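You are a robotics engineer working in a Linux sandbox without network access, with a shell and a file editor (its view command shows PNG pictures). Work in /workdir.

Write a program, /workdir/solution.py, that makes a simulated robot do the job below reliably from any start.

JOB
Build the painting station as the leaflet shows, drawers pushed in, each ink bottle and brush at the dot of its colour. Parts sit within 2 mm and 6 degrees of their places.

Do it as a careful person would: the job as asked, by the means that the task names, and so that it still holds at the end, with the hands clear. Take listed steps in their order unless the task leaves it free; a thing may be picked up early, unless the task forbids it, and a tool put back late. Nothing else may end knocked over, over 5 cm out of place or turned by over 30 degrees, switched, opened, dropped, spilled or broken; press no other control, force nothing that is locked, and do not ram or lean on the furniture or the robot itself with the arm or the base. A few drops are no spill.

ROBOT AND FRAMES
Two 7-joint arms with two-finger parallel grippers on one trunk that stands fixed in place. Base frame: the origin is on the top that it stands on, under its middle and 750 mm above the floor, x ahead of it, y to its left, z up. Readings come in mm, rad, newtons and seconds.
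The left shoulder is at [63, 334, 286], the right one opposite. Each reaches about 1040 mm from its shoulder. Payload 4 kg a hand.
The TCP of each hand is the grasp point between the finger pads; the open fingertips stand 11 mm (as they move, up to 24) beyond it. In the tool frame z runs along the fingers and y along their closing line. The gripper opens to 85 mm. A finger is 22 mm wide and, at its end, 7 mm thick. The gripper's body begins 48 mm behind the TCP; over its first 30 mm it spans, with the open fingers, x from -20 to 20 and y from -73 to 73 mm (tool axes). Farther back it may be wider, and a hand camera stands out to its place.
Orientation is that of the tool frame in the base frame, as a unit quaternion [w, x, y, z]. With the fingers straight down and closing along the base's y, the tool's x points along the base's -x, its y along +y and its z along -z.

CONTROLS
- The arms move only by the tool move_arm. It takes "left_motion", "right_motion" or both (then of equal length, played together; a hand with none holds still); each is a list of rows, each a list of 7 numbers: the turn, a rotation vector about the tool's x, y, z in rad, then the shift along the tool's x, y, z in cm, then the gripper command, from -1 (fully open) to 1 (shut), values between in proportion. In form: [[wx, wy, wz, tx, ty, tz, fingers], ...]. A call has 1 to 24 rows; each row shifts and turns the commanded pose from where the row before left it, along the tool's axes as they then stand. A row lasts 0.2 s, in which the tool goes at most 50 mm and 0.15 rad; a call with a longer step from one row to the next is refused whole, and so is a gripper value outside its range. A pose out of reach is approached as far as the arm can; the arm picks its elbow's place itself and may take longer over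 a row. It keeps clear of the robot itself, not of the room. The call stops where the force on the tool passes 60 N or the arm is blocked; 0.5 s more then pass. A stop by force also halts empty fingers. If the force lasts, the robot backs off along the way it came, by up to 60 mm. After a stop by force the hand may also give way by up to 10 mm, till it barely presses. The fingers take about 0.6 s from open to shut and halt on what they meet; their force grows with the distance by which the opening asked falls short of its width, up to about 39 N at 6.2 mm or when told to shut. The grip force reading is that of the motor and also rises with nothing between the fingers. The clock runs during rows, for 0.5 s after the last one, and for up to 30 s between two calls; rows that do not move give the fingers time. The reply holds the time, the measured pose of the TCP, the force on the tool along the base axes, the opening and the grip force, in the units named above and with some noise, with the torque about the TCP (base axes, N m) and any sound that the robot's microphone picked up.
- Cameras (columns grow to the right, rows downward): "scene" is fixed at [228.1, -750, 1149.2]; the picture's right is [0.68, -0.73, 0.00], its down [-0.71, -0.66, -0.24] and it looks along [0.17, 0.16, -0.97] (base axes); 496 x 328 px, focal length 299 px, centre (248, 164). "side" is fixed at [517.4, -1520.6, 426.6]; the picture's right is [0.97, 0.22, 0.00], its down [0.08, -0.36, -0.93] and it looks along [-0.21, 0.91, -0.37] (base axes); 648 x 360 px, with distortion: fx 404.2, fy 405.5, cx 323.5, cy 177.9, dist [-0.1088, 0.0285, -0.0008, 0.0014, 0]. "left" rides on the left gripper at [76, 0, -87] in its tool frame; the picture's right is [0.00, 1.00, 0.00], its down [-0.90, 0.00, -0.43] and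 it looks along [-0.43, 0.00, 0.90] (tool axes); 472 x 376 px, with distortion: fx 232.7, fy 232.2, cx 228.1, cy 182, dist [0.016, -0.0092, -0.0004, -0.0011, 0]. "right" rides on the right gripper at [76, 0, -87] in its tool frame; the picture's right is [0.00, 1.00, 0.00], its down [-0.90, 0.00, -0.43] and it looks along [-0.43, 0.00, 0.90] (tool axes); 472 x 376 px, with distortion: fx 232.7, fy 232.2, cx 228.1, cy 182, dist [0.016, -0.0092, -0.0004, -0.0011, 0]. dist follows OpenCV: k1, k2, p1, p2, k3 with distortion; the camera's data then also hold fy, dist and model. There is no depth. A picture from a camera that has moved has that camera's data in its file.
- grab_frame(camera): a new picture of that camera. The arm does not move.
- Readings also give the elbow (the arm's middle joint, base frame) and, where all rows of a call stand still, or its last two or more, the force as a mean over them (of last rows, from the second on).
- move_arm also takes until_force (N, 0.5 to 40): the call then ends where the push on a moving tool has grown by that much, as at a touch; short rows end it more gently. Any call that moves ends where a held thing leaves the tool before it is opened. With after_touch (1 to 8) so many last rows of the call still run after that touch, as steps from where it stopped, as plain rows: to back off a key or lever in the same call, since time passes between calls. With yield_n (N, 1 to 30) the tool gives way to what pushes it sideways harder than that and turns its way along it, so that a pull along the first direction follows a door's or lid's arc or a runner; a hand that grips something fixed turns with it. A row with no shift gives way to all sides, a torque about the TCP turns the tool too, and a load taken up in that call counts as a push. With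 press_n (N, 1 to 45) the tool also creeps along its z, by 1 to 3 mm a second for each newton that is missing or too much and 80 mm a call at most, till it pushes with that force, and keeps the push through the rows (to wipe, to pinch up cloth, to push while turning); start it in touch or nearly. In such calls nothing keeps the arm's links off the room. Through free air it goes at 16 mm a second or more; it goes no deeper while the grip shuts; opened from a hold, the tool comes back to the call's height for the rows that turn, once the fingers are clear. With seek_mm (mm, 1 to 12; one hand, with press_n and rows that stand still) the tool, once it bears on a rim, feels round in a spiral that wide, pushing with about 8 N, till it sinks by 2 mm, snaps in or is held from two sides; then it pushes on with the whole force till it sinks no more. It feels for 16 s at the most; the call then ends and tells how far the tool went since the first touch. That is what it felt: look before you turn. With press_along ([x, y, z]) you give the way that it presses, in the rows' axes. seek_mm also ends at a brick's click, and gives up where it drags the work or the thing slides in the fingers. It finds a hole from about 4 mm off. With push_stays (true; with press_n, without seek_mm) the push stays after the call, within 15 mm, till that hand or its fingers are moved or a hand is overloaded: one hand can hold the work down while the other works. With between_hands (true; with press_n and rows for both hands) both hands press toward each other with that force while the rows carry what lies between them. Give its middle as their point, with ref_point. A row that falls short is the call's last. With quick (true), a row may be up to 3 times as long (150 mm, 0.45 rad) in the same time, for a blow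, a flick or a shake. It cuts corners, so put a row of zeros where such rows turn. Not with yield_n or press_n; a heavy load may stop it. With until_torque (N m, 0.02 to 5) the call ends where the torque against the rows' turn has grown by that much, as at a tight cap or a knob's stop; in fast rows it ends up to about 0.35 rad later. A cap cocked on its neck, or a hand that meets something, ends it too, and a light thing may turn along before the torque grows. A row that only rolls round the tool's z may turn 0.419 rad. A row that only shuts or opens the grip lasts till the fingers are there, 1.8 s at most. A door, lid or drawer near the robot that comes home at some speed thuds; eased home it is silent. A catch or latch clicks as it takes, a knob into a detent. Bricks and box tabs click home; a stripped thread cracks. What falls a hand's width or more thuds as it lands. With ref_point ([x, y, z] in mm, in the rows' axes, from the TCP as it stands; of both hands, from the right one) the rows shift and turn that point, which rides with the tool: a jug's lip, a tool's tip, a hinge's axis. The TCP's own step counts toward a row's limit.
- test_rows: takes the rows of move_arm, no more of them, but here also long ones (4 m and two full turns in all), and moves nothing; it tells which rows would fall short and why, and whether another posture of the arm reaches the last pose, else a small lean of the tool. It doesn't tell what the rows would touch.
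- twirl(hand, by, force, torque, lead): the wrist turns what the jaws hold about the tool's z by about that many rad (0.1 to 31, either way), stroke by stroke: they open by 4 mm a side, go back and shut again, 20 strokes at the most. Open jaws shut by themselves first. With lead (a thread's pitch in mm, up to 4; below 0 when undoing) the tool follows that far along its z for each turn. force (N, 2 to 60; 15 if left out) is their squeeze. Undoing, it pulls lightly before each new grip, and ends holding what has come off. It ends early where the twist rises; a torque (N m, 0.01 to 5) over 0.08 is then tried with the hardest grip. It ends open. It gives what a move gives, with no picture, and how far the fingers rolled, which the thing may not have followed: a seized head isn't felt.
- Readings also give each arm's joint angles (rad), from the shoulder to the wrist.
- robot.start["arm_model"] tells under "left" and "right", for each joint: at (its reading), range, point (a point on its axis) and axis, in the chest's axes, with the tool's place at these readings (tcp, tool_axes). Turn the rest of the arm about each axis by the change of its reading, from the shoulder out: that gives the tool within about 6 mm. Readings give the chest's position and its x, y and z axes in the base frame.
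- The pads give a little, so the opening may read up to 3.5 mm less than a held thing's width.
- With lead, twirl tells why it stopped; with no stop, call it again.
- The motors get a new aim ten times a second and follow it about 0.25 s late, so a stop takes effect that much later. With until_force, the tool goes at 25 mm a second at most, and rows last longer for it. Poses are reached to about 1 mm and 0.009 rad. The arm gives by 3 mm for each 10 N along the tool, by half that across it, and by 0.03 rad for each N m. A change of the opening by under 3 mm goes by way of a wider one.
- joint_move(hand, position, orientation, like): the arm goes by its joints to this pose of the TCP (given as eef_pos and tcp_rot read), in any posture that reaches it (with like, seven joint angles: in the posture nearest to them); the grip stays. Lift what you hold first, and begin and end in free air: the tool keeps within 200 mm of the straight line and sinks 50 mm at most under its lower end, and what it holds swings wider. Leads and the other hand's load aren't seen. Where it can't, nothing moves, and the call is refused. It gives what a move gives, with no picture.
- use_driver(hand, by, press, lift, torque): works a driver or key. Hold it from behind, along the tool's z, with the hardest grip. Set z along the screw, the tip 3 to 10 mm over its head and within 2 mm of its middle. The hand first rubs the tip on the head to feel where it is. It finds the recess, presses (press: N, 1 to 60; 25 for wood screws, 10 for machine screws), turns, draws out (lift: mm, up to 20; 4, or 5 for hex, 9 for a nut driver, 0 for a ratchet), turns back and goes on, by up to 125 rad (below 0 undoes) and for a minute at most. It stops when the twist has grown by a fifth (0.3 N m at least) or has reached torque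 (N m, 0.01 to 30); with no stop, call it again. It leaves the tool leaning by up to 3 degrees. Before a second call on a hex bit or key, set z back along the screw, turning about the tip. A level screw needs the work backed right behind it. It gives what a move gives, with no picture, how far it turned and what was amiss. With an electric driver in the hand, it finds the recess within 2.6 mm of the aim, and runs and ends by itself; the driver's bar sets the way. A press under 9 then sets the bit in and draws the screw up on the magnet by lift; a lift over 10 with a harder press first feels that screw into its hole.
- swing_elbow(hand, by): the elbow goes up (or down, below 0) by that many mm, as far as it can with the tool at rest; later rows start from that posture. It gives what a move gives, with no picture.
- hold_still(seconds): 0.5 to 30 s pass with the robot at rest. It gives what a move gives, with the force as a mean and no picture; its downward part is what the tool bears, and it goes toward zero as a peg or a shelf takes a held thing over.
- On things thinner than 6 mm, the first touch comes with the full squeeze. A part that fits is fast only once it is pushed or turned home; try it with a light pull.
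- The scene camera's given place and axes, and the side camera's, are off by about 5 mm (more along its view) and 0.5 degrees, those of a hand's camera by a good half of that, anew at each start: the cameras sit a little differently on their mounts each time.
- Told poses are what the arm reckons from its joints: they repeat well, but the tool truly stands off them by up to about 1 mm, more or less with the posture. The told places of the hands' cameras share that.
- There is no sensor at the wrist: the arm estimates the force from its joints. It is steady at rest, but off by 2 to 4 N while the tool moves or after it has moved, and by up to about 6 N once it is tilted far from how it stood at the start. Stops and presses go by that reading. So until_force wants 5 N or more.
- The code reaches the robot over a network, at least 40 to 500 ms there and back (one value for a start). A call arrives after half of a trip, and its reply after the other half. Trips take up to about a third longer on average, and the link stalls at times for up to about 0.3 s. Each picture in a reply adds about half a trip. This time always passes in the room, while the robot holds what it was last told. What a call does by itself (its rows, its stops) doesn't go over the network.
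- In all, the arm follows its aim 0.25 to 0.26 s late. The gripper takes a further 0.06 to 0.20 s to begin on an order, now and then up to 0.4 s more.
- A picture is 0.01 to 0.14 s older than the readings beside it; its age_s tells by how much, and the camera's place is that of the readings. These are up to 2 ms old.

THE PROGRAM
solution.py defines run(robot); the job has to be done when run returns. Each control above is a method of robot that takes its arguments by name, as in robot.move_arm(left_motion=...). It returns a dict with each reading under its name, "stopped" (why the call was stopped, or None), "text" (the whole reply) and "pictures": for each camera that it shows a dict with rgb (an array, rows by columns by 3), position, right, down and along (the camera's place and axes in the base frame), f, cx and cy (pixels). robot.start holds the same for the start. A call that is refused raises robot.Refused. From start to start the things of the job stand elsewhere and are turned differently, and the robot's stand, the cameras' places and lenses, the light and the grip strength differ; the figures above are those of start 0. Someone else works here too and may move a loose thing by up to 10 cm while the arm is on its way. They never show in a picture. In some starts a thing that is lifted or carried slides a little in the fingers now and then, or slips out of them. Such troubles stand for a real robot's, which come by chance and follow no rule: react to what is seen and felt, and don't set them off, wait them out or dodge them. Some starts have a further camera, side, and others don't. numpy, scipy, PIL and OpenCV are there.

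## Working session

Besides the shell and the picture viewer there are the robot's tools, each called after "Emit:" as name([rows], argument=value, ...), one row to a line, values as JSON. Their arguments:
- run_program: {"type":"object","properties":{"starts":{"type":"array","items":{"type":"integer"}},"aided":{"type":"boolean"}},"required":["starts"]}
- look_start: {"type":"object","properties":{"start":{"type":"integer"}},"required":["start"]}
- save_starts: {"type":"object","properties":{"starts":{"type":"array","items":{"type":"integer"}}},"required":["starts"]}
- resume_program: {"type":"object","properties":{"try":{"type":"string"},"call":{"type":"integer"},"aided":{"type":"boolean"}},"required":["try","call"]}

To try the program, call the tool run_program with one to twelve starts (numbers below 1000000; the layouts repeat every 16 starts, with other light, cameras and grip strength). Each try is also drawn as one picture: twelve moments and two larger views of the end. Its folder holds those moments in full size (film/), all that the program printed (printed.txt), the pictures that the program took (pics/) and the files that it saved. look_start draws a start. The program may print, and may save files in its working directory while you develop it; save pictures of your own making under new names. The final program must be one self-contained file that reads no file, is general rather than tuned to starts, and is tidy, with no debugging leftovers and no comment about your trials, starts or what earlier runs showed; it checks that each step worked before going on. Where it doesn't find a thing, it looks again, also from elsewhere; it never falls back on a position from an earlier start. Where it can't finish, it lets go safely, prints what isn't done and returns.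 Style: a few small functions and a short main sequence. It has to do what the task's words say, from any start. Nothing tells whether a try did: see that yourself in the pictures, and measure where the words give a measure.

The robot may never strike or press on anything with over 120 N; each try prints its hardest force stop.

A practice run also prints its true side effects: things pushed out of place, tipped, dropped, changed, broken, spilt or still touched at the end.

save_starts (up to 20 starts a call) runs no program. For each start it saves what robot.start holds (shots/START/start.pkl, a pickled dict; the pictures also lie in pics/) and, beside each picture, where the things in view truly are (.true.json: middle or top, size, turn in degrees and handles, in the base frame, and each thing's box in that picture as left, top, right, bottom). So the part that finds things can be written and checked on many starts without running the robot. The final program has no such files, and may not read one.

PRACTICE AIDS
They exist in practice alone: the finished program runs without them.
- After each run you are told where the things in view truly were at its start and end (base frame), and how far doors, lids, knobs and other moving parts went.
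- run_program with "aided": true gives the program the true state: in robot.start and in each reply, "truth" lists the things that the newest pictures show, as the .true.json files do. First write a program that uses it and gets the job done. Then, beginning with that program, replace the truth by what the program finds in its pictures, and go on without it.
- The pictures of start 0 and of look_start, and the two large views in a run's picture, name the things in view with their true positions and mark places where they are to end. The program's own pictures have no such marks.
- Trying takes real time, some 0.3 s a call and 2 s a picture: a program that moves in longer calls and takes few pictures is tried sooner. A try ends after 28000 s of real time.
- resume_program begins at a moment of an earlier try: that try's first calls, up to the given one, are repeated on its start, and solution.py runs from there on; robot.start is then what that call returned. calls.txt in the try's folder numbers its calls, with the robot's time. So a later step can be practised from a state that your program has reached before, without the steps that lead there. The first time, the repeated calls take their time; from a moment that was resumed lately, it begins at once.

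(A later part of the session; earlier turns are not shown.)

```bash
cd /workdir; cat src/c_vision.py src/d_find.py
```

```text
# ---------------------------------------------------------------- measuring in pictures

def camera_pose(picture):
    axes = np.array([picture['right'], picture['down'], picture['along']], float).T
    return pose(picture['position'], Rotation.from_matrix(axes).as_rotvec(degrees=True))


class Camera:
    """Where the hand camera sits on the tool: as the robot tells it, and as measured."""

    def __init__(self, tool, picture):
        self.told = inv(tool) @ camera_pose(picture)
        self.mount = self.told
        self.mat = np.array([.08, .2, .12])

    @property
    def dark(self):
        """The brightness below which differences are mostly grain."""
        return .06 * float(self.mat[1])


class View:
    """One picture of the hand camera, in linear light."""

    def __init__(self, camera, picture, opening):
        self.camera, self.picture = camera, picture
        self.tool = camera_pose(picture) @ inv(camera.told)
        self.image = (np.asarray(picture['rgb'], np.float32) / 255) ** 2.2
        self.free = np.zeros(self.image.shape[:2], np.float32)
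        self.free[4:-4, 4:-4] = 1
        for solid in fingers(opening):
            corners = Shape([solid], spacing=6).points
            pixels = self.project(carry(self.tool, corners))
            cv2.fillConvexPoly(self.free, cv2.convexHull(pixels[pixels[:, 0] > -900].round().astype(np.int32)), 0)
        self.free = cv2.erode(self.free, np.ones((3, 3)))

    @property
    def eye(self):
        return self.tool @ self.camera.mount

    def project(self, points):
        """Pixels of these points; those far outside the field of view get -999."""
        lens = self.picture
        k1, k2, p1, p2, k3 = lens.get('dist', [0] * 5)
        local = carry(inv(self.eye), points)
        x, y = (local[..., k] / np.maximum(local[..., 2], 1) for k in (0, 1))
        r = x * x + y * y
        bulge = 1 + r * (k1 + r * (k2 + r * k3))
        u = lens['f'] * (x * bulge + 2 * p1 * x * y + p2 * (r + 2 * x * x)) + lens['cx']
        v = lens.get('fy', lens['f']) * (y * bulge + 2 * p2 * x * y + p1 * (r + 2 * y * y)) + lens['cy']
        return np.where((r < 3.5)[..., None], np.stack([u, v], -1), -999)

    def shows(self, points, others):
        """Which points lie in the picture, covered neither by the fingers nor by one of the others."""
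        shown = sample(self.free, self.project(points)) > .99
        for other, there in others:
            if shown.any():
                shown[shown] = ~other.hides(there, self.eye[:3, 3], points[shown])
        return shown


def sample(image, pixels):
    grid = np.asarray(pixels, np.float32)
    if grid.size == 0:
        return np.zeros(grid.shape[:-1] + image.shape[2:], np.float32)
    values = cv2.remap(image, grid.reshape(len(grid), -1, 2), None, cv2.INTER_LINEAR)
    return values.reshape(grid.shape[:-1] + image.shape[2:])


class Edges:
    """The edge points of a shape that a view shows, each paired with an edge in the picture."""

    def __init__(self, view, shape, at, others, reach):
        shown, rim = shape.outline(at, view.eye[:3, 3])
        points = carry(at, shape.points[shown])
        keep = view.shows(points, others)
        shown, rim, points = shown[keep], rim[keep], points[keep]
        pixels = view.project(points)
        along = view.project(points + shape.tangents[shown] @ at[:3, :3].T) - pixels
        outward = view.project(points + (shape.left + shape.right)[shown] @ at[:3, :3].T) - pixels
        self.view, self.points = view, shape.points[shown]
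        self.normals = unit(along)[:, ::-1] * (1, -1)
        self.outward = np.sign((outward * self.normals).sum(1)) * rim
        offsets, self.weights = self.search(pixels, unit(along), reach)
        self.found = pixels + self.normals * offsets[:, None]

    def search(self, pixels, along, reach):
        """For each pixel the offset to a near and clear change of colour across the edge, and its weight."""
        steps = np.arange(-reach - 1, reach + 1.1, .5)
        grid = pixels[:, None] + self.normals[:, None] * steps[:, None]
        profile = sum(sample(self.view.image, grid + along[:, None] * side) for side in (-1, 0, 1)) / 3
        change, dark = profile[:, 2:] - profile[:, :-2], self.view.camera.dark
        slope = norm(change / (profile.mean(1, keepdims=True) + dark), axis=2)
        contrast = norm(change / (profile[:, 1:-1] + dark), axis=2)[:, 1:-1]
        before, here, after = slope[:, :-2], slope[:, 1:-1], slope[:, 2:]
        offsets = steps[2:-2] + .25 * (before - after) / np.minimum(before - 2 * here + after, -1e-9)
        weights = np.clip((contrast - .08) / .2, 0, 1) * (here >= before) * (here > after)
        best = (weights * np.minimum(contrast, .8) * np.exp(-2 * (steps[2:-2] / reach) ** 2)).argmax(1)
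        rows = np.arange(len(best))
        return np.clip(offsets[rows, best], -reach, reach), weights[rows, best]

    def misses(self, at):
        return ((self.view.project(carry(at, self.points)) - self.found) * self.normals).sum(1)


def agreement(shape, at, views, others=(), slack=1):
    """The share of the shape's visible edges that the pictures confirm."""
    edges = [Edges(view, shape, at, others, 2) for view in views]
    hits = np.concatenate([np.sqrt(e.weights) * np.exp(-.5 * (e.misses(at) / slack) ** 2) for e in edges])
    return hits.sum() / (len(hits) + 6)


def adjust(pair_edges, misses, spread, reach, x=None):
    """Robust least squares for numbers x of the given spread, pairing the edges anew as they come closer."""
    spread = np.array(spread, float)
    x = np.zeros(len(spread)) if x is None else x
    for size in np.maximum(reach * np.array([1, .7, .5, .3, .2, 0]), 2).round():
        edges = pair_edges(x, size)
        weights, miss = np.concatenate([e.weights for e in edges]), misses(x, edges)
        slopes = np.stack([(misses(x + nudge, edges) - miss) / .01 for nudge in np.eye(len(x)) * .01], 1)
        step = 0 * x
        for scale in np.array([.6, .4, .25, .25]) * size:
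            trust = slopes.T * weights / (1 + ((miss + slopes @ step) / scale) ** 2) / (.3 * size) ** 2
            step = -np.linalg.solve(trust @ slopes + np.diag(spread ** -2), trust @ miss + x / spread ** 2)
        x = x + step
    return x


def fit(shape, start, views, spread, others=(), reach=6, pivot=None, guess=(0,) * 6):
    """Moves a shape onto its edges; `spread` is how far it may well be off, along and about the axes of `pivot`."""
    pivot = pose(carry(start, shape.middle)) if pivot is None else pivot

    def moved(x):
        return pivot @ pose(x[:3], x[3:6]) @ inv(pivot) @ start

    def misses(x, edges):
        return np.concatenate([e.misses(moved(x)) + e.outward * x[6] for e in edges])

    return moved(adjust(lambda x, size: [Edges(view, shape, moved(x), others, size) for view in views],
                        misses, (*spread, .25), reach, np.array([*guess, 0.])))


def calibrate(camera, views, base):
    """Measures the camera's mount from views of the base that differ by a roll of the wrist."""
    def moved(x):
        camera.mount = camera.told @ pose(x[:3], x[3:6])
        return pose((*x[6:8], 0)) @ base @ pose(turn=x[8:])

    def misses(x, edges):
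        at = moved(x)
        return np.concatenate([e.misses(at) for e in edges])

    return moved(adjust(lambda x, size: [Edges(view, BASE, moved(x), (), size) for view in views],
                        misses, (2, 2, 4, .2, .2, .2, 10, 10, .3, .3, 3), 14))


# ---------------------------------------------------------------- finding things

# The range of each colour in log(R/G), log(B/G) and log G, taken relative to the green mat.
COLOURS = {'mat': ((-.3, .3), (-.2, .2), (-2.5, 1)), 'grey': ((.85, 1.1), (.18, .6), (-2, 1.5)),
           'wood': ((.8, 1.45), (-.45, 0), (.2, 2.5)), 'walnut': ((1.4, 1.9), (-.65, 0), (-4.2, -.4)),
           'yellow': ((.8, 1.55), (-9, -1), (-.6, 2.5)), 'orange': ((1.95, 3), (-9, -.55), (-1.6, 1.5)),
           'purple': ((1.4, 2.1), (1.4, 2.6), (-4, 1)), 'teal': ((-9, -.4), (.3, .7), (-3, 2)),
           'red': ((2.45, 9), (-.5, .45), (-5, -.3)), 'blue': ((-.7, 1), (1, 1.8), (-4, .5))}
CHANNEL = {name: k for k, name in enumerate(COLOURS)}
TABLE, MAT = 0, 9


def mat_colour(views):
    pixels = np.concatenate([view.image[view.free > 0] for view in views])
    red, green, blue = pixels.T
    on_mat = (green > 1.5 * red) & (green > 1.2 * blue) & (green > .02)
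    if on_mat.mean() < .02:
        raise Trouble('the mat is not in view')
    return np.median(pixels[on_mat], 0)


def likeness(view, pixels):
    """How like each of the colours these pixel values are."""
    red, green, blue = np.moveaxis(np.log((pixels + 1e-3) / view.camera.mat), -1, 0)
    tint = np.stack([red - green, blue - green, green], -1)[..., None, :]
    low, high = np.array(list(COLOURS.values()), np.float32).transpose(2, 0, 1)
    return np.exp(-.5 * (((tint - np.clip(tint, low, high)) / (.14, .14, .3)) ** 2).sum(-1))


def colour_match(shape, at, views, others=()):
    """How well the shape's coloured spots show in the views."""
    spots, values = np.array([spot for _, spot in shape.colours]), collections.defaultdict(list)
    for view in views:
        facing = (spots[:, 2] < shape.corners[:, 2].max()) | (carry(inv(at), view.eye[:3, 3])[2] > spots[:, 2])
        alike = likeness(view, sample(view.image, view.project(carry(at, spots))))
        for k in np.flatnonzero(facing & view.shows(carry(at, spots), others)):
            colour = shape.colours[k][0]
            values[colour].append(alike[k, CHANNEL[colour]])
    return sum(map(np.mean, values.values())) / (len(values) + .05)


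def rest_on(shape, turned, height):
    """The pose in which a shape, so turned and with its middle over the origin, rests at this height."""
    return pose((*-carry(turned, shape.middle)[:2], height - carry(turned, shape.corners)[:, 2].min())) @ turned


def floors(place, things):
    """The heights at which something over this place may rest, among these things."""
    heights = [TABLE]
    for shape, at in things:
        outside = (np.abs(carry(inv(at), place)) - shape.corners.max(0))[:2].max()
        if shape.floor and outside < 8:
            heights = [at[2, 3] + shape.floor] + (heights if outside > -8 else [])
    return heights


def levelled(shape, at, things, lean=4, gap=5.5):
    """The pose set flat on each surface within that gap under the thing; none if it leans by more."""
    up = at[:3, np.abs(at[2, :3]).argmax()]
    up = up * np.sign(up[2])
    if shape.round and abs(at[2, 2]) < .7:
        up = unit(UP - at[:3, 2] * at[2, 2])
    middle = pose(carry(at, shape.middle))
    flat = middle @ tip_over(up, UP) @ inv(middle) @ at
    foot = carry(flat, shape.corners)[:, 2].min()
    return [raised(flat, z - foot) for z in floors(middle[:3, 3], things) if abs(z - foot) < gap and angle(up, UP) < lean]


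def score(shape, at, views, others):
    """From 0 to 1, how well the edges and colours in the views bear out this pose."""
    return agreement(shape, at, views, others) * min(1, .25 + 1.25 * colour_match(shape, at, views, others))


def locate(shape, guess, views, others, mat, off=3, reach=3):
    """The pose of a resting thing near the guess, flat if that explains the views as well, and its score."""
    views = [view for view in views if view.shows(carry(guess, shape.points[::8]), ()).any()]
    if not views:
        return guess, 0
    free = fit(shape, guess, views, (off, off, 3, 8, 8, 2 * off), others, 1.7 * reach)
    starts = [(at, wide * reach) for at in levelled(shape, guess, [mat, *others]) for wide in (1, 2)]
    starts += [(at, 3) for at in levelled(shape, free, [mat, *others])]
    flats = [fit(shape, at, views, (off, off, .4, .2, .2, 2 * off), others, size) for at, size in starts]
    best = max(((at, score(shape, at, views, others)) for at in flats), key=lambda pair: pair[1], default=(free, 0))
    value = score(shape, free, views, others)
    return (free, value) if value > best[1] + (.05 if np.abs(free[2, :3]).max() < .9975 else .2) else best


def relocate(shape, guess, views, others, mat, off=3, reach=3):
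    """Like locate, but tries shifted and leaning guesses too if the first result is doubtful."""
    at, value = locate(shape, guess, views, others, mat, off, reach)
    if value > .72:
        return at, value
    middle = pose(carry(guess, shape.middle))
    level = levelled(shape, guess, [mat, *others], 45, 20)[:1] or [guess]
    moves = [middle @ spin(way) @ move @ spin(-way) @ inv(middle)
             for way in range(0, 360, 60) for move in (pose((7, 0, 0)), pose((0, 0, 3), (0, 18, 0)))]
    guesses = [move @ level[0] for move in moves] + [guess @ pose(shape.middle) @ spin(180) @ pose(-shape.middle)]
    tries = [locate(shape, start, views, others, mat, off, reach) for start in guesses]
    return max([(at, value), *tries], key=lambda pair: pair[1])


def in_view(shape, at, views, others):
    return max(view.shows(carry(at, shape.points[::4]), others).mean() for view in views) > .5


def clashes(shape, at, others):
    """Whether the core of a shape at this pose would lie inside one of the others."""
    core = carry(at, shape.middle + .35 * (shape.points[::4] - shape.middle))
    return any(other.holds(carry(inv(there), core), 1.5).mean() > .3 for other, there in others)


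class Chart:
    """What several views show of a stretch of the table, mapped onto level planes."""
    CELL = 3

    def __init__(self, views, xs, ys):
        self.views = views
        self.grid = np.mgrid[xs[0]:xs[1]:self.CELL, ys[0]:ys[1]:self.CELL, 0:1.][..., 0].transpose(1, 2, 0)
        self.tints = [likeness(view, cv2.GaussianBlur(view.image, (0, 0), .6)).astype(np.float32) for view in views]
        self.spots, self.edges, self.votes = map(functools.cache, (self.spots, self.edges, self.votes))

    def merged(self, height, maps):
        """The mean of the views' maps, each counted where its view shows the plane."""
        seen = [sample(view.free, view.project(self.grid + UP * height))[..., None] for view in self.views]
        total = sum(weight * values for weight, values in zip(seen, maps)) / (sum(seen) + .3)
        return np.ascontiguousarray(np.moveaxis(total, -1, 0))

    def colours(self, height):
        return self.merged(height, (sample(tint, view.project(self.grid + UP * height))
                                    for view, tint in zip(self.views, self.tints)))

    def spots(self, height):
        """How far each colour stands out from its surroundings."""
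        return [plane - .9 * cv2.blur(plane, (21, 21)) for plane in self.colours(height)]

    def edges(self, height):
        """Edge strength times the cosine and the sine of twice the edge's direction."""
        fine, maps = cv2.resize(self.grid, None, fx=2, fy=2) + UP * height, []
        for view in self.views:
            flat = np.log(sample(view.image, view.project(fine)) + view.camera.dark)
            dx, dy = (cv2.Sobel(flat, -1, *order, scale=.25) for order in ((0, 1), (1, 0)))
            field = np.stack([(dy * dy - dx * dx).sum(2), -2 * (dx * dy).sum(2)], -1)
            field /= (dx * dx + dy * dy).sum(2, keepdims=True) + .06
            maps.append(cv2.resize(cv2.GaussianBlur(field, (0, 0), .8), self.grid.shape[1::-1]))
        return self.merged(height, maps)

    def find_mat(self):
        green = (self.colours(MAT)[CHANNEL['mat']] > .5).astype(np.uint8)
        green = cv2.morphologyEx(green, cv2.MORPH_OPEN, np.ones((5, 5)))
        middle, sides, yaw = cv2.minAreaRect(self.grid[green > 0, :2].astype(np.float32))
        return holder_shape(*np.add(sides, self.CELL), MAT, MAT), pose((*middle, 0)) @ spin(yaw)

    def add(self, total, values, point, weight):
        """Adds to each cell the value that lies at the offset `point` from it."""
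        (i, j), (rows, columns) = np.round(point[:2] / self.CELL).astype(int), total.shape
        total[max(0, -i):rows - max(0, i), max(0, -j):columns - max(0, j)] += \
            np.float32(weight) * values[max(0, i):rows - max(0, -i), max(0, j):columns - max(0, -j)]

    def votes(self, shape, rest, height):
        """The poses in which the shape, resting so, best explains the edges and colours, with their votes."""
        at = rest_on(shape, shape.rests[rest], height)
        shown = shape.outline(at, UP * 900)[0]
        shown = shown[np.abs(shape.tangents[shown] @ at[2, :3]) < .2]
        shown = shown[np.linspace(0, len(shown) - 1, min(len(shown), 48)).astype(int)]
        size = norm(carry(at, shape.corners)[:, :2], axis=1).max()
        share = min(.6, size / 50)
        yaws = np.linspace(0, 360, 1 if shape.round and rest == 0 else int(size * 1.3), endpoint=False)
        totals = np.zeros((len(yaws), *self.grid.shape[:2]), np.float32)
        for yaw, total in zip(yaws, totals):
            turned = spin(yaw) @ at
            for point, (x, y, _) in zip(carry(turned, shape.points[shown]), shape.tangents[shown] @ turned[:3, :3].T):
                for values, weight in zip(self.edges(3 * round(point[2] / 3)), (x * x - y * y, 2 * x * y)):
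                    self.add(total, values, point, weight * share / len(shown))
            for colour, spot in shape.colours:
                point = carry(turned, spot)
                self.add(total, self.spots(3 * round(point[2] / 3))[CHANNEL[colour]], point,
                         (1 - share) / len(shape.colours))
        best = cv2.GaussianBlur(totals.max(0), (0, 0), .3 if share > .3 else 1.2)
        peaks = sorted(zip(*np.nonzero(best == cv2.dilate(best, np.ones((7, 7))))), key=lambda cell: -best[cell])
        return [(best[cell], pose(self.grid[cell]) @ spin(yaws[totals[:, cell[0], cell[1]].argmax()]) @ at)
                for cell in peaks[:30]]

    def find_base(self, mat):
        """Roughly where the base is; each view is judged alone, as they need not agree before calibration."""
        guesses = [at @ spin(turn) for _, at in self.votes(BASE, 0, MAT)[:2] for turn in (0, 180)]
        fits = [[locate(BASE, at, [view], [], mat, 6, 5) for view in self.views] for at in guesses]
        return max(max(fits, key=lambda row: sum(value for _, value in row)), key=lambda pair: pair[1])[0]

    def find(self, shape, others, mat, heights):
        """The pose of a thing of this shape that is none of the others, or None."""
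        def possible(at):
            middle, low = carry(at, shape.middle), carry(at, shape.corners)[:, 2].min() < MAT / 2
            beyond = (np.abs(carry(inv(mat[1]), middle)) - mat[0].corners.max(0))[:2].max()
            return ((beyond > -shape.radius / 2 if low else beyond < shape.radius / 4)
                    and middle[0] < carry(mat[1], mat[0].corners)[:, 0].max() + 22 and not clashes(shape, at, others))

        def value_of(found):
            return found[1] * possible(found[0])

        best = None, .5
        for rest in range(len(shape.rests)):
            votes = sorted((vote for z in heights for vote in self.votes(shape, rest, z)), key=lambda vote: -vote[0])
            tries = []
            for guess in itertools.islice((at for _, at in votes if possible(at)), 6):
                tries.append((value_of(locate(shape, guess, self.views, others, mat)), guess))
                if tries[-1][0] > .85:
                    break
            if tries:
                found = relocate(shape, max(tries, key=lambda pair: pair[0])[1], self.views, others, mat)
                best = found if value_of(found) > best[1] + (0 if shape.round or rest == 0 else .15) else best
            if best[1] > .72:
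                break
        return best[0]
```

```bash
cd /workdir; cat dev/hook.py dev/h.py dev/lg.py dev/mk.py dev/show.py dev/t12.py; ls runs/017_start18 runs/017_start23; tail -5 runs/017_start18/log.txt; tail -3 runs/017_start18/printed.txt; free -m; df -h /workdir
```

```text
# ================= dev hook
import pickle as _p, time as _t, sys as _s, traceback as _tb, builtins as _b, os as _os
np.set_printoptions(precision=2, suppress=True, linewidth=200)
_S = dict(n=0, bench=None, calls=0, time=0, truth=None, last=None)
_LOG = open('log.txt', 'w')
def print(*a):
    _b.print('[%d %ds c%d]' % (_S['n'], _S['time'], _S['calls']), *a, file=_LOG, flush=True)
class _Robot:
    def __init__(s, r): s.r, s.start, s.Refused = r, r.start, r.Refused
    def __getattr__(s, name):
        def call(**k):
            o = getattr(s.r, name)(**k); _S['calls'] += 1; _S['time'] = o.get('time', _S['time']); _S['truth'] = o.get('truth', _S['truth'])
            if name != 'grab_frame':
                _S['last'] = {a: b for a, b in o.items() if a != 'pictures'}
                if name != 'move_arm': print('     ', name, np.degrees(o['right_joint angles']).round())
                if o.get('stopped') and 'until_force' not in k and 'seek_mm' not in k: print('      stopped:', o['stopped'])
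                for l in o['text'].split('\n'):
                    if any(w in l.lower() for w in ('sound', 'heard', 'short', 'thud', 'click')): print('      text:', l[:150])
            return o
        return call
def _state(b):
    return dict(at=[t.at for t in b.things], fitted=[t.fitted for t in b.things], held=None if b.held is None else b.things.index(b.held), hold=b.hold, held_width=b.held_width,
                mat=None if b.mat is None else (b.mat[0].corners.max(0), b.mat[1]), told=b.arm.camera.told, mount=b.arm.camera.mount, green=b.arm.camera.mat,
                width=b.arm.width, opening=b.arm.opening, shoulder=b.arm.shoulder, calls=_S['calls'], angles=b.arm.angles)
_look = Arm.look
def _logged_look(self):
    v = _look(self); f = _s._getframe(1)
    tag = f.f_code.co_name + ('<' + f.f_back.f_code.co_name)
    _p.dump(dict(picture=v.picture, state=_state(_S['bench']), tag=tag, truth=_S['truth'], last=_S['last']), open('v%03d.pkl' % _S['n'], 'wb')); _S['n'] += 1
    return v
Arm.look = _logged_look
_init = Bench.__init__
def _logged_init(self, robot): _init(self, robot); _S['bench'] = self
Bench.__init__ = _logged_init
_plan = Builder.plan
def _logged_plan(self, part, *a):
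    m = _plan(self, part, *a)
    if _s._getframe(1).f_locals.get('value', 0) > .5: print('   plan', part.name, part.at[:3, 3].round(1), 'score %.2f cost %.1f tilt %.0f/%.0f' % (_s._getframe(1).f_locals['value'], m.cost, angle(m.tool[:3, 2], -UP), angle((m.target @ inv(m.hold))[:3, 2], -UP)))
    return m
Builder.plan = _logged_plan
_mh = Bench.measure_hold
def _logged_mh(self, view, *a, **k):
    h = self.hold; r = _mh(self, view, *a, **k); d = self.hold @ inv(h); d[:3, 3] = self.hold[:3, 3] - h[:3, 3]
    print('   hold', d[:3, 3].round(2), turn_of(d).round(1), 'agree %.2f' % agreement(self.held.shape, view.tool @ self.hold, [view], self.others(self.held))); return r
Bench.measure_hold = _logged_mh
_mg = Bench.measure_goal
def _logged_mg(self, part, view):
    g0 = self.base.at @ part.goal; g = _mg(self, part, view); d = inv(g0) @ g
    print('   goal', d[:3, 3].round(2), turn_of(d).round(1), 'agree %.2f' % agreement(BASE, self.base.at, [view], self.others(self.base))); return g
Bench.measure_goal = _logged_mg
def _wrap(cls, name, before=None, after=None):
    f = getattr(cls, name)
    def g(self, *a, **k):
        if before: before(self, *a, **k)
        r = f(self, *a, **k)
        if after: r2 = after(self, r, *a, **k); r = r if r2 is None else r2
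        return r
    setattr(cls, name, g)
_wrap(Builder, 'fit_part', lambda s, p: p.fitted or print(p.name))
_wrap(Builder, 'inspect', lambda s: print('inspect'))
_wrap(Builder, 'put_away', lambda s: print('   put: away'))
def _th(s, v): _S['h'] = s.hold
def _th2(s, r, v):
    d = s.hold @ inv(_S['h'])
    if rows_between(_S['h'], s.hold) > .6: print('   slid:', (carry(d, [0, 0, 12]) - [0, 0, 12]).round(1), turn_of(d).round(1), 'agree %.2f' % agreement(s.held.shape, v.tool @ s.hold, [v], s.others(s.held)))
_wrap(Bench, 'track_hold', _th, _th2)
_wrap(Builder, 'is_home', after=lambda s, r, t: print('   seat', (inv(t) @ s.place_of(s.held))[:3, 3].round(2), turn_of(inv(t) @ s.place_of(s.held)).round(1), bool(s.arm.stopped)))
_wrap(Arm, 'feel_in', after=lambda s, r: print('   feel:', s.stopped, '|', [l for l in _S['last']['text'].split('\n') if not l.startswith(('left_', 'right_', 'time', 'chest'))]))
def _sits(s, r, p, v):
    off = inv(s.base.at @ p.goal) @ p.at
    print('   sits', (carry(off, p.shape.middle) - p.shape.middle).round(2), turn_of(off).round(1), round(agreement(p.shape, p.at, [v], s.others(p)), 2), r)
_wrap(Bench, 'sits', after=_sits)
_wrap(Bench, 'search', lambda s, t, near: print('   search:', t.name), lambda s, r, t, near: print('   found:', t.at[:3, 3].round(), t.at[:3, 2].round(2)))
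_wrap(Bench, 'search_base', lambda s: print('   search: base'))
_wrap(Builder, 'set_down', lambda s, at: print('   relay'))
_rng, _biased = np.random.default_rng(1), set()
def _bias(s, r, p, offset, heights):
    if BIAS and p.shape is not DRAWER and id(p) not in _biased:
        _biased.add(id(p)); return r @ spin(_rng.uniform(0, 360)) @ pose((BIAS, 0, 0)) @ pose(turn=(0, 0, 0)) if p.shape.round else pose((*(BIAS * unit(_rng.normal(size=2))), 0)) @ r
_wrap(Builder, 'line_up', after=lambda s, r, p, o, h: _bias(s, r, p, o, h) if not p.shape.round else (lambda t: None if t is None else pose(t[:3, 3] - r[:3, 3]) @ r)(_bias(s, r, p, o, h)))
BIAS = 0
DROP = 0
_dropped = set()
_lu = Builder.line_up
def _drop_lu(s, p, offset, heights):
    if DROP and id(p) not in _dropped:
        _dropped.add(id(p)); rng = np.random.default_rng(int(abs(s.base.at[0, 3]) * 1000) + len(_dropped))
        if rng.random() < DROP:
            a = s.arm; go = a.go; f = rng.uniform(.15, .75)
            def cut(*poses, **k):
                poses = poses[:max(1, int(len(poses) * f))]; go(*poses); a.opening = min(85, a.width + 25); a.follow([a.tool @ pose((rng.normal() * 15, rng.normal() * 15, 0), rng.normal(size=3) * 4)] * 2); a.opening = 0; a.follow([a.tool] * 4); a.go = go
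                print('   DROP:', p.name, a.tool[:3, 3].round()); raise Trouble('dropped')
            a.go = cut
    return _lu(s, p, offset, heights)
Builder.line_up = _drop_lu
_run = run
def run(robot):
    t0 = _t.time()
    try: _run(_Robot(robot))
    except Exception: print(_tb.format_exc()); _b.print(_tb.format_exc()[-90:])
    print('end, real', round(_t.time() - t0), 'cpu', round(_t.process_time()))
import sys, glob, pickle, types, time, os
import numpy as np, cv2
sys.path.insert(0,'/workdir')
from tools import mont
np.set_printoptions(precision=2,suppress=True,linewidth=170)
def build():
    src=''.join(open(f).read() for f in sorted(glob.glob('/workdir/src/?_*.py')))
    t='/workdir/dev/sol%d.tmp'%os.getpid(); open(t,'w').write(src); os.replace(t,'/workdir/dev/sol.py')
build()
sys.path.insert(0,'/workdir/dev')
from sol import *
import sol
RUNS=sorted(glob.glob('/workdir/runs/012_start*'))+['/workdir/runs/010_start98','/workdir/runs/010_start100','/workdir/runs/011_start96']
def tool_of(o):
    q=o['right_tcp_rot']; return pose(o['right_eef_pos'],Rotation.from_quat([*q[1:],q[0]]).as_rotvec(degrees=True))
def rd(run,i): return pickle.load(open(f'{run}/o{i:03d}.pkl','rb'))
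def loadrun(run,ids):
    os_=[rd(run,i) for i in ids]
    st=pickle.load(open('/workdir/shots/1/start.pkl','rb'))
    cam=Camera(tool_of(os_[0]['last']),os_[0]['pictures']['right']) if 'last' in os_[0] else Camera(tool_of(st),st['pictures']['right'])
    return cam,[View(cam,o['pictures']['right'],o['last']['right_width'] if 'last' in o else 85) for o in os_]
def draw(view,items,s=3,box=None,others=()):
    im=np.ascontiguousarray(np.asarray(view.picture['rgb'])[...,::-1]); im=(255*(im/255)**.75).astype(np.uint8)
    im=cv2.resize(im,None,fx=s,fy=s,interpolation=cv2.INTER_CUBIC)
    m=cv2.resize(view.free,None,fx=s,fy=s,interpolation=cv2.INTER_NEAREST); im[cv2.Canny((m*255).astype(np.uint8),50,100)>0]=(255,128,0)
    for shape,at in items:
        e=Edges(view,shape,at,[o for o in list(items)+list(others) if o[1] is not at],2); px=view.project(carry(at,e.points)); ok=(abs(e.misses(at))<.8)&(e.weights>.1)
        for p,k in zip(px,ok): cv2.circle(im,tuple(int(v) for v in (((p+.5)*s-.5)*16).round()),14 if s>2 else 8,(255,255,255) if k else (0,0,255),-1,16,4)
    if box is not None:
        c=view.project(np.array(box[0],float)); r=box[1]; im=cv2.getRectSubPix(im,(2*r*s,2*r*s),tuple(float(v) for v in (c+.5)*s))
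    return im
KIND={'station base':BASE,'station upright':UPRIGHT,'bottle deck':DECK,'little drawer':DRAWER,'rail post':POST,'brush rail':RAIL,'water pot':POT}
for k in INKS: KIND[k+' ink bottle']=bottle_shape(k)
KIND['red mop brush']=brush_shape('red')
def tpose(t):
    s=KIND[t['name']]; return pose(t['centre'])@spin(t['yaw'])@pose(-s.middle)
class _R: start=pickle.load(open('/workdir/shots/0/start.pkl','rb'))
def rundir(r): return sorted(glob.glob('/workdir/runs/%s*'%r))[-1]
def restore(r,n):
    """-> bench, view, record"""
    d=pickle.load(open(f'{rundir(r)}/v{n:03d}.pkl','rb')); s=d['state']; b=Builder(_R); b.held_width=s.get('held_width',s['width']); cam=b.arm.camera
    cam.told,cam.mount,cam.mat=s['told'],s['mount'],s['green']
    for t,at,f in zip(b.things,s['at'],s['fitted']): t.at,t.fitted=at,f
    b.held=None if s['held'] is None else b.things[s['held']]; b.hold=s['hold']
    if s['mat']: b.mat=(holder_shape(s['mat'][0][0]*2,s['mat'][0][1]*2,9,9),s['mat'][1])
    b.arm.width,b.arm.opening,b.arm.angles=s['width'],s['opening'],s['angles']
    v=View(cam,d['picture'],s['width']); b.arm.tool=v.tool
    return b,v,d
def label(im,t): cv2.putText(im,t,(4,14),0,.5,(0,255,255),1,16); return im
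# lg.py run [brief] : compact log
import sys,re,glob
for run in sorted(glob.glob('/workdir/runs/%s*'%sys.argv[1])):
    out=''; brief='brief' in sys.argv
    for l in open(run+'/log.txt'):
        m=re.match(r'\[(\d+) (\d+)s c(\d+)\] +(.*)',l)
        if not m: out+='\n'+l.rstrip()[:150]; continue
        n,t,c,r=m.groups(); w=r.split()[0]; N=[float(x) for x in re.findall(r'-?\d+\.?\d*',r)]; f=lambda v:','.join(('%.1f'%x).replace('0.0','0').replace('-0,','0,') for x in v)
        if w in('hold_still',): continue
        if w=='joint_move': out+='' if brief else ' JM'
        elif w=='relay': out+=' R'
        elif w=='feel:': out+=' F' if brief else ' F<'+r[6:260]+'>'
        elif w=='plan': out+=f' P{N[-4]*100:.0f} z{N[-5]:.0f} t{N[-2]:.0f}/{N[-1]:.0f}' if not brief or N[-4]<.65 else ''
        elif w=='hold': out+=f' h({f(N[:3])};{f(N[4:5])}){N[6]*100:.0f}' if (not brief and (max(map(abs,N[:5]))>.45)) or N[6]<.55 or max(map(abs,N[:5]))>2.5 else '' if brief else f' h{N[6]*100:.0f}'
        elif w=='goal': out+=f' g({f(N[:3])}){N[6]*100:.0f}' if max(map(abs,N[:3]))>(1.8 if brief else .7) or N[6]<.7 else ''
        elif w=='seat': out+=f' S({f(N[:3])})'+('!' if 'True' in r else '') if not brief or max(map(abs,N[:3]))>1.8 else ''
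        elif w=='push': out+=f' U({f(N[:3])})'+('!' if 'True' in r else '') if not brief or 'True' in r else ''
        elif w=='sits': out+=f' V({f(N[:3])}){N[6]*100:.0f}' if not brief or N[6]<.6 or max(map(abs,N[:3]))>1.3 else ''
        elif ':' in r or w=='end,': out+=f' <{n} {t}s {r[:90]}>'
        else: out+=('; ' if brief else '\n')+f'{n} {r[:3]}'
    print('==',run[14:],out)
import glob,sys
src=''.join(open(f).read() for f in sorted(glob.glob('/workdir/src/?_*.py')))
if 'final' not in sys.argv: src+=open('/workdir/dev/hook.py').read()
for a in sys.argv[1:]:
    if '=' in a: src+=a+'\n'
compile(src,'s','exec'); open('/workdir/solution.py','w').write(src); print(len(src.splitlines()),'lines')
# show.py run n n n ... [s=2] [c=3] [raw] [box=l,t,r,b]
from h import *
o=dict(a.split('=') for a in sys.argv[2:] if '=' in a); s=int(o.get('s',1)); ims=[]
for n in [int(a) for a in sys.argv[2:] if a.isdigit()]:
    b,v,d=restore(sys.argv[1],n); im=draw(v,[] if 'raw' in sys.argv else b.others(),s)
    if 'box' in o: l,t,r,bt=[int(x)*s for x in o['box'].split(',')]; im=im[t:bt,l:r].copy()
    ims.append(label(im,f"{n} {d['tag']}"))
mont(ims,'/workdir/v/a.png',int(o.get('c',3)))
from h import *
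class R: start=pickle.load(open('/workdir/shots/0/start.pkl','rb'))
for k in (map(int,sys.argv[1:]) if sys.argv[1:] else range(15)):
    t0=time.time(); a=Arm(R); W=pickle.load(open(f'world{k}.pkl','rb')); m=W['mat']
    mat=(holder_shape(m[0][0]*2,m[0][1]*2,9,9),m[1])
    P=leaflet(); T=[Thing('base',BASE),Thing('rack',RACK),Thing('block',BLOCK)]+P
    for t,at in zip(T,W['at']): t.at=at
    out=[]
    for p in P:
        for n in range(4):
            pl=Planner(a,p,[mat]+[(t.shape,t.at) for t in T if t is not p])
            goals=[[T[0].at@p.goal@pose((0,-y,0)) for y in ys] for ys in (((34,61),(41,61),(48,61)) if p.shape is DRAWER else ((0,),))]
            try: mv=pl.move(pl.grasps(p.at),goals)
            except Trouble as e: out.append(f'{p.name} FAIL'); p.at=T[0].at@p.goal; break
            g,tg=mv.tool,mv.target; pt=tg@inv(mv.hold); fin=[i for i,x in enumerate(goals) if np.allclose(tg[:3,3],x[0][:3,3])]
            t1,t2=angle(g[:3,2],-UP),angle(pt[:3,2],-UP)
            if not fin or max(t1,t2)>17+15*('brush' in p.name) or mv.cost>6 or fin[0]: out.append(f"{p.name[:3]}{p.name.split()[-1][:2]} {t1:.0f}/{t2:.0f} {mv.cost:.1f}"+(' relay' if not fin else f' g{fin[0]}' if fin[0] else ''))
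            p.at=T[0].at@p.goal if fin else tg
            if fin: break
    print(k,round(time.time()-t0),'; '.join(out),flush=True)
runs/017_start18:
log.txt
pics
printed.txt
solution.py
v000.pkl
v001.pkl
v002.pkl
v003.pkl
v004.pkl
v005.pkl
v006.pkl
v007.pkl
v008.pkl
v009.pkl
v010.pkl
v011.pkl

runs/017_start23:
calls.txt
film
film.png
log.txt
pics
printed.txt
solution.py
v000.pkl
v001.pkl
v002.pkl
v003.pkl
v004.pkl
v005.pkl
v006.pkl
v007.pkl
v008.pkl
v009.pkl
v010.pkl
v011.pkl
v012.pkl
v013.pkl
v014.pkl
v015.pkl
v016.pkl
v017.pkl
v018.pkl
v019.pkl
v020.pkl
v021.pkl
v022.pkl
v023.pkl
v024.pkl
v025.pkl
v026.pkl
v027.pkl
v028.pkl
v029.pkl
v030.pkl
v031.pkl
v032.pkl
v033.pkl
v034.pkl
v035.pkl
v036.pkl
v037.pkl
v038.pkl
v039.pkl
v040.pkl
v041.pkl
v042.pkl
[3 21s c11]       joint_move [-41.   0. -53. 120.   0.  65. -12.]
[4 26s c14]       joint_move [  7.  13.  -1. 104.   0.  63.  -8.]
[11 56s c29]       joint_move [ -43.   22.    3.  114.   -1.   44. -134.]
[12 56s c30] upright
               total        used        free      shared  buff/cache   available
Mem:            3984         344        3568          13         293        3639
Swap:              0           0           0
Filesystem      Size  Used Avail Use% Mounted on
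/dev/vda        252G  2.9G   79G   4% /
```

```bash
cd /workdir; dmesg 2>/dev/null | tail -20; for d in runs/017_start*; do echo $d $(stat -c %y $d/log.txt | cut -c12-19) $(stat -c %y $d/v000.pkl | cut -c12-19) $(tail -1 $d/log.txt | cut -c1-80) "|" $(cat $d/printed.txt | tail -2 | cut -c1-200); done; cat dev/t19.py
```

```text
runs/017_start18 14:05:03 13:33:12 [12 56s c30] upright |
runs/017_start19 14:05:56 13:32:49 [12 57s c29] upright |
runs/017_start20 13:36:00 13:32:23 [24 110s c61] upright |
runs/017_start22 14:04:48 13:33:14 [12 58s c30] upright |
runs/017_start23 14:09:51 13:32:25 [43 336s c163] end, real 2258 cpu 204 |
runs/017_start24 14:05:06 13:33:13 [12 67s c30] upright |
runs/017_start26 14:05:00 13:32:49 [12 51s c29] upright |
runs/017_start27 14:04:52 13:32:24 [12 66s c30] upright |
runs/017_start28 13:33:40 13:32:47 [11 51s c28] joint_move [ -39. 14. 1. 126. -1. 39. -133.] |
runs/017_start29 14:06:09 13:32:49 [12 49s c28] upright |
runs/017_start30 14:05:13 13:33:13 [12 51s c29] upright |
runs/017_start31 14:23:50 13:32:24 [36 759s c140] end, real 3097 cpu 738 |
# t19.py runs... : redo the survey's finding offline and compare with the truth
from h import *
for run in sys.argv[1:]:
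    b,v,d=restore(run,12); views=[]; truth={}
    for n in range(8):
        r=pickle.load(open(f'{rundir(run)}/v{n:03d}.pkl','rb')); views.append(View(b.arm.camera,r['picture'],r['state']['width']))
        for t in r['truth'] or []: truth[t['name'],tuple(t['centre'])]=t
    for t in b.things[1:]: t.at=None
    t0=time.time(); b.update(Chart(views,*WORK_AREA)); out=[]
    for p in b.parts:
        if p.at is None: out.append(p.name+' MISSING'); continue
        c=carry(p.at,p.shape.middle); t=min(truth.values(),key=lambda t:norm(c-t['centre']),default=None); sc=score(p.shape,p.at,views,b.others(p))
        e=norm(c-t['centre']) if t else 0
        if sc<.72 or e>2.5 or (t and t['tilt']>3): out.append('%s s%.2f e%.1f tilt %.0f/%s'%(p.name,sc,e,angle(p.at[:3,2],UP),t and t['tilt']))
    print(run,'%.0fs'%(time.time()-t0),*out,sep=' | ')
```

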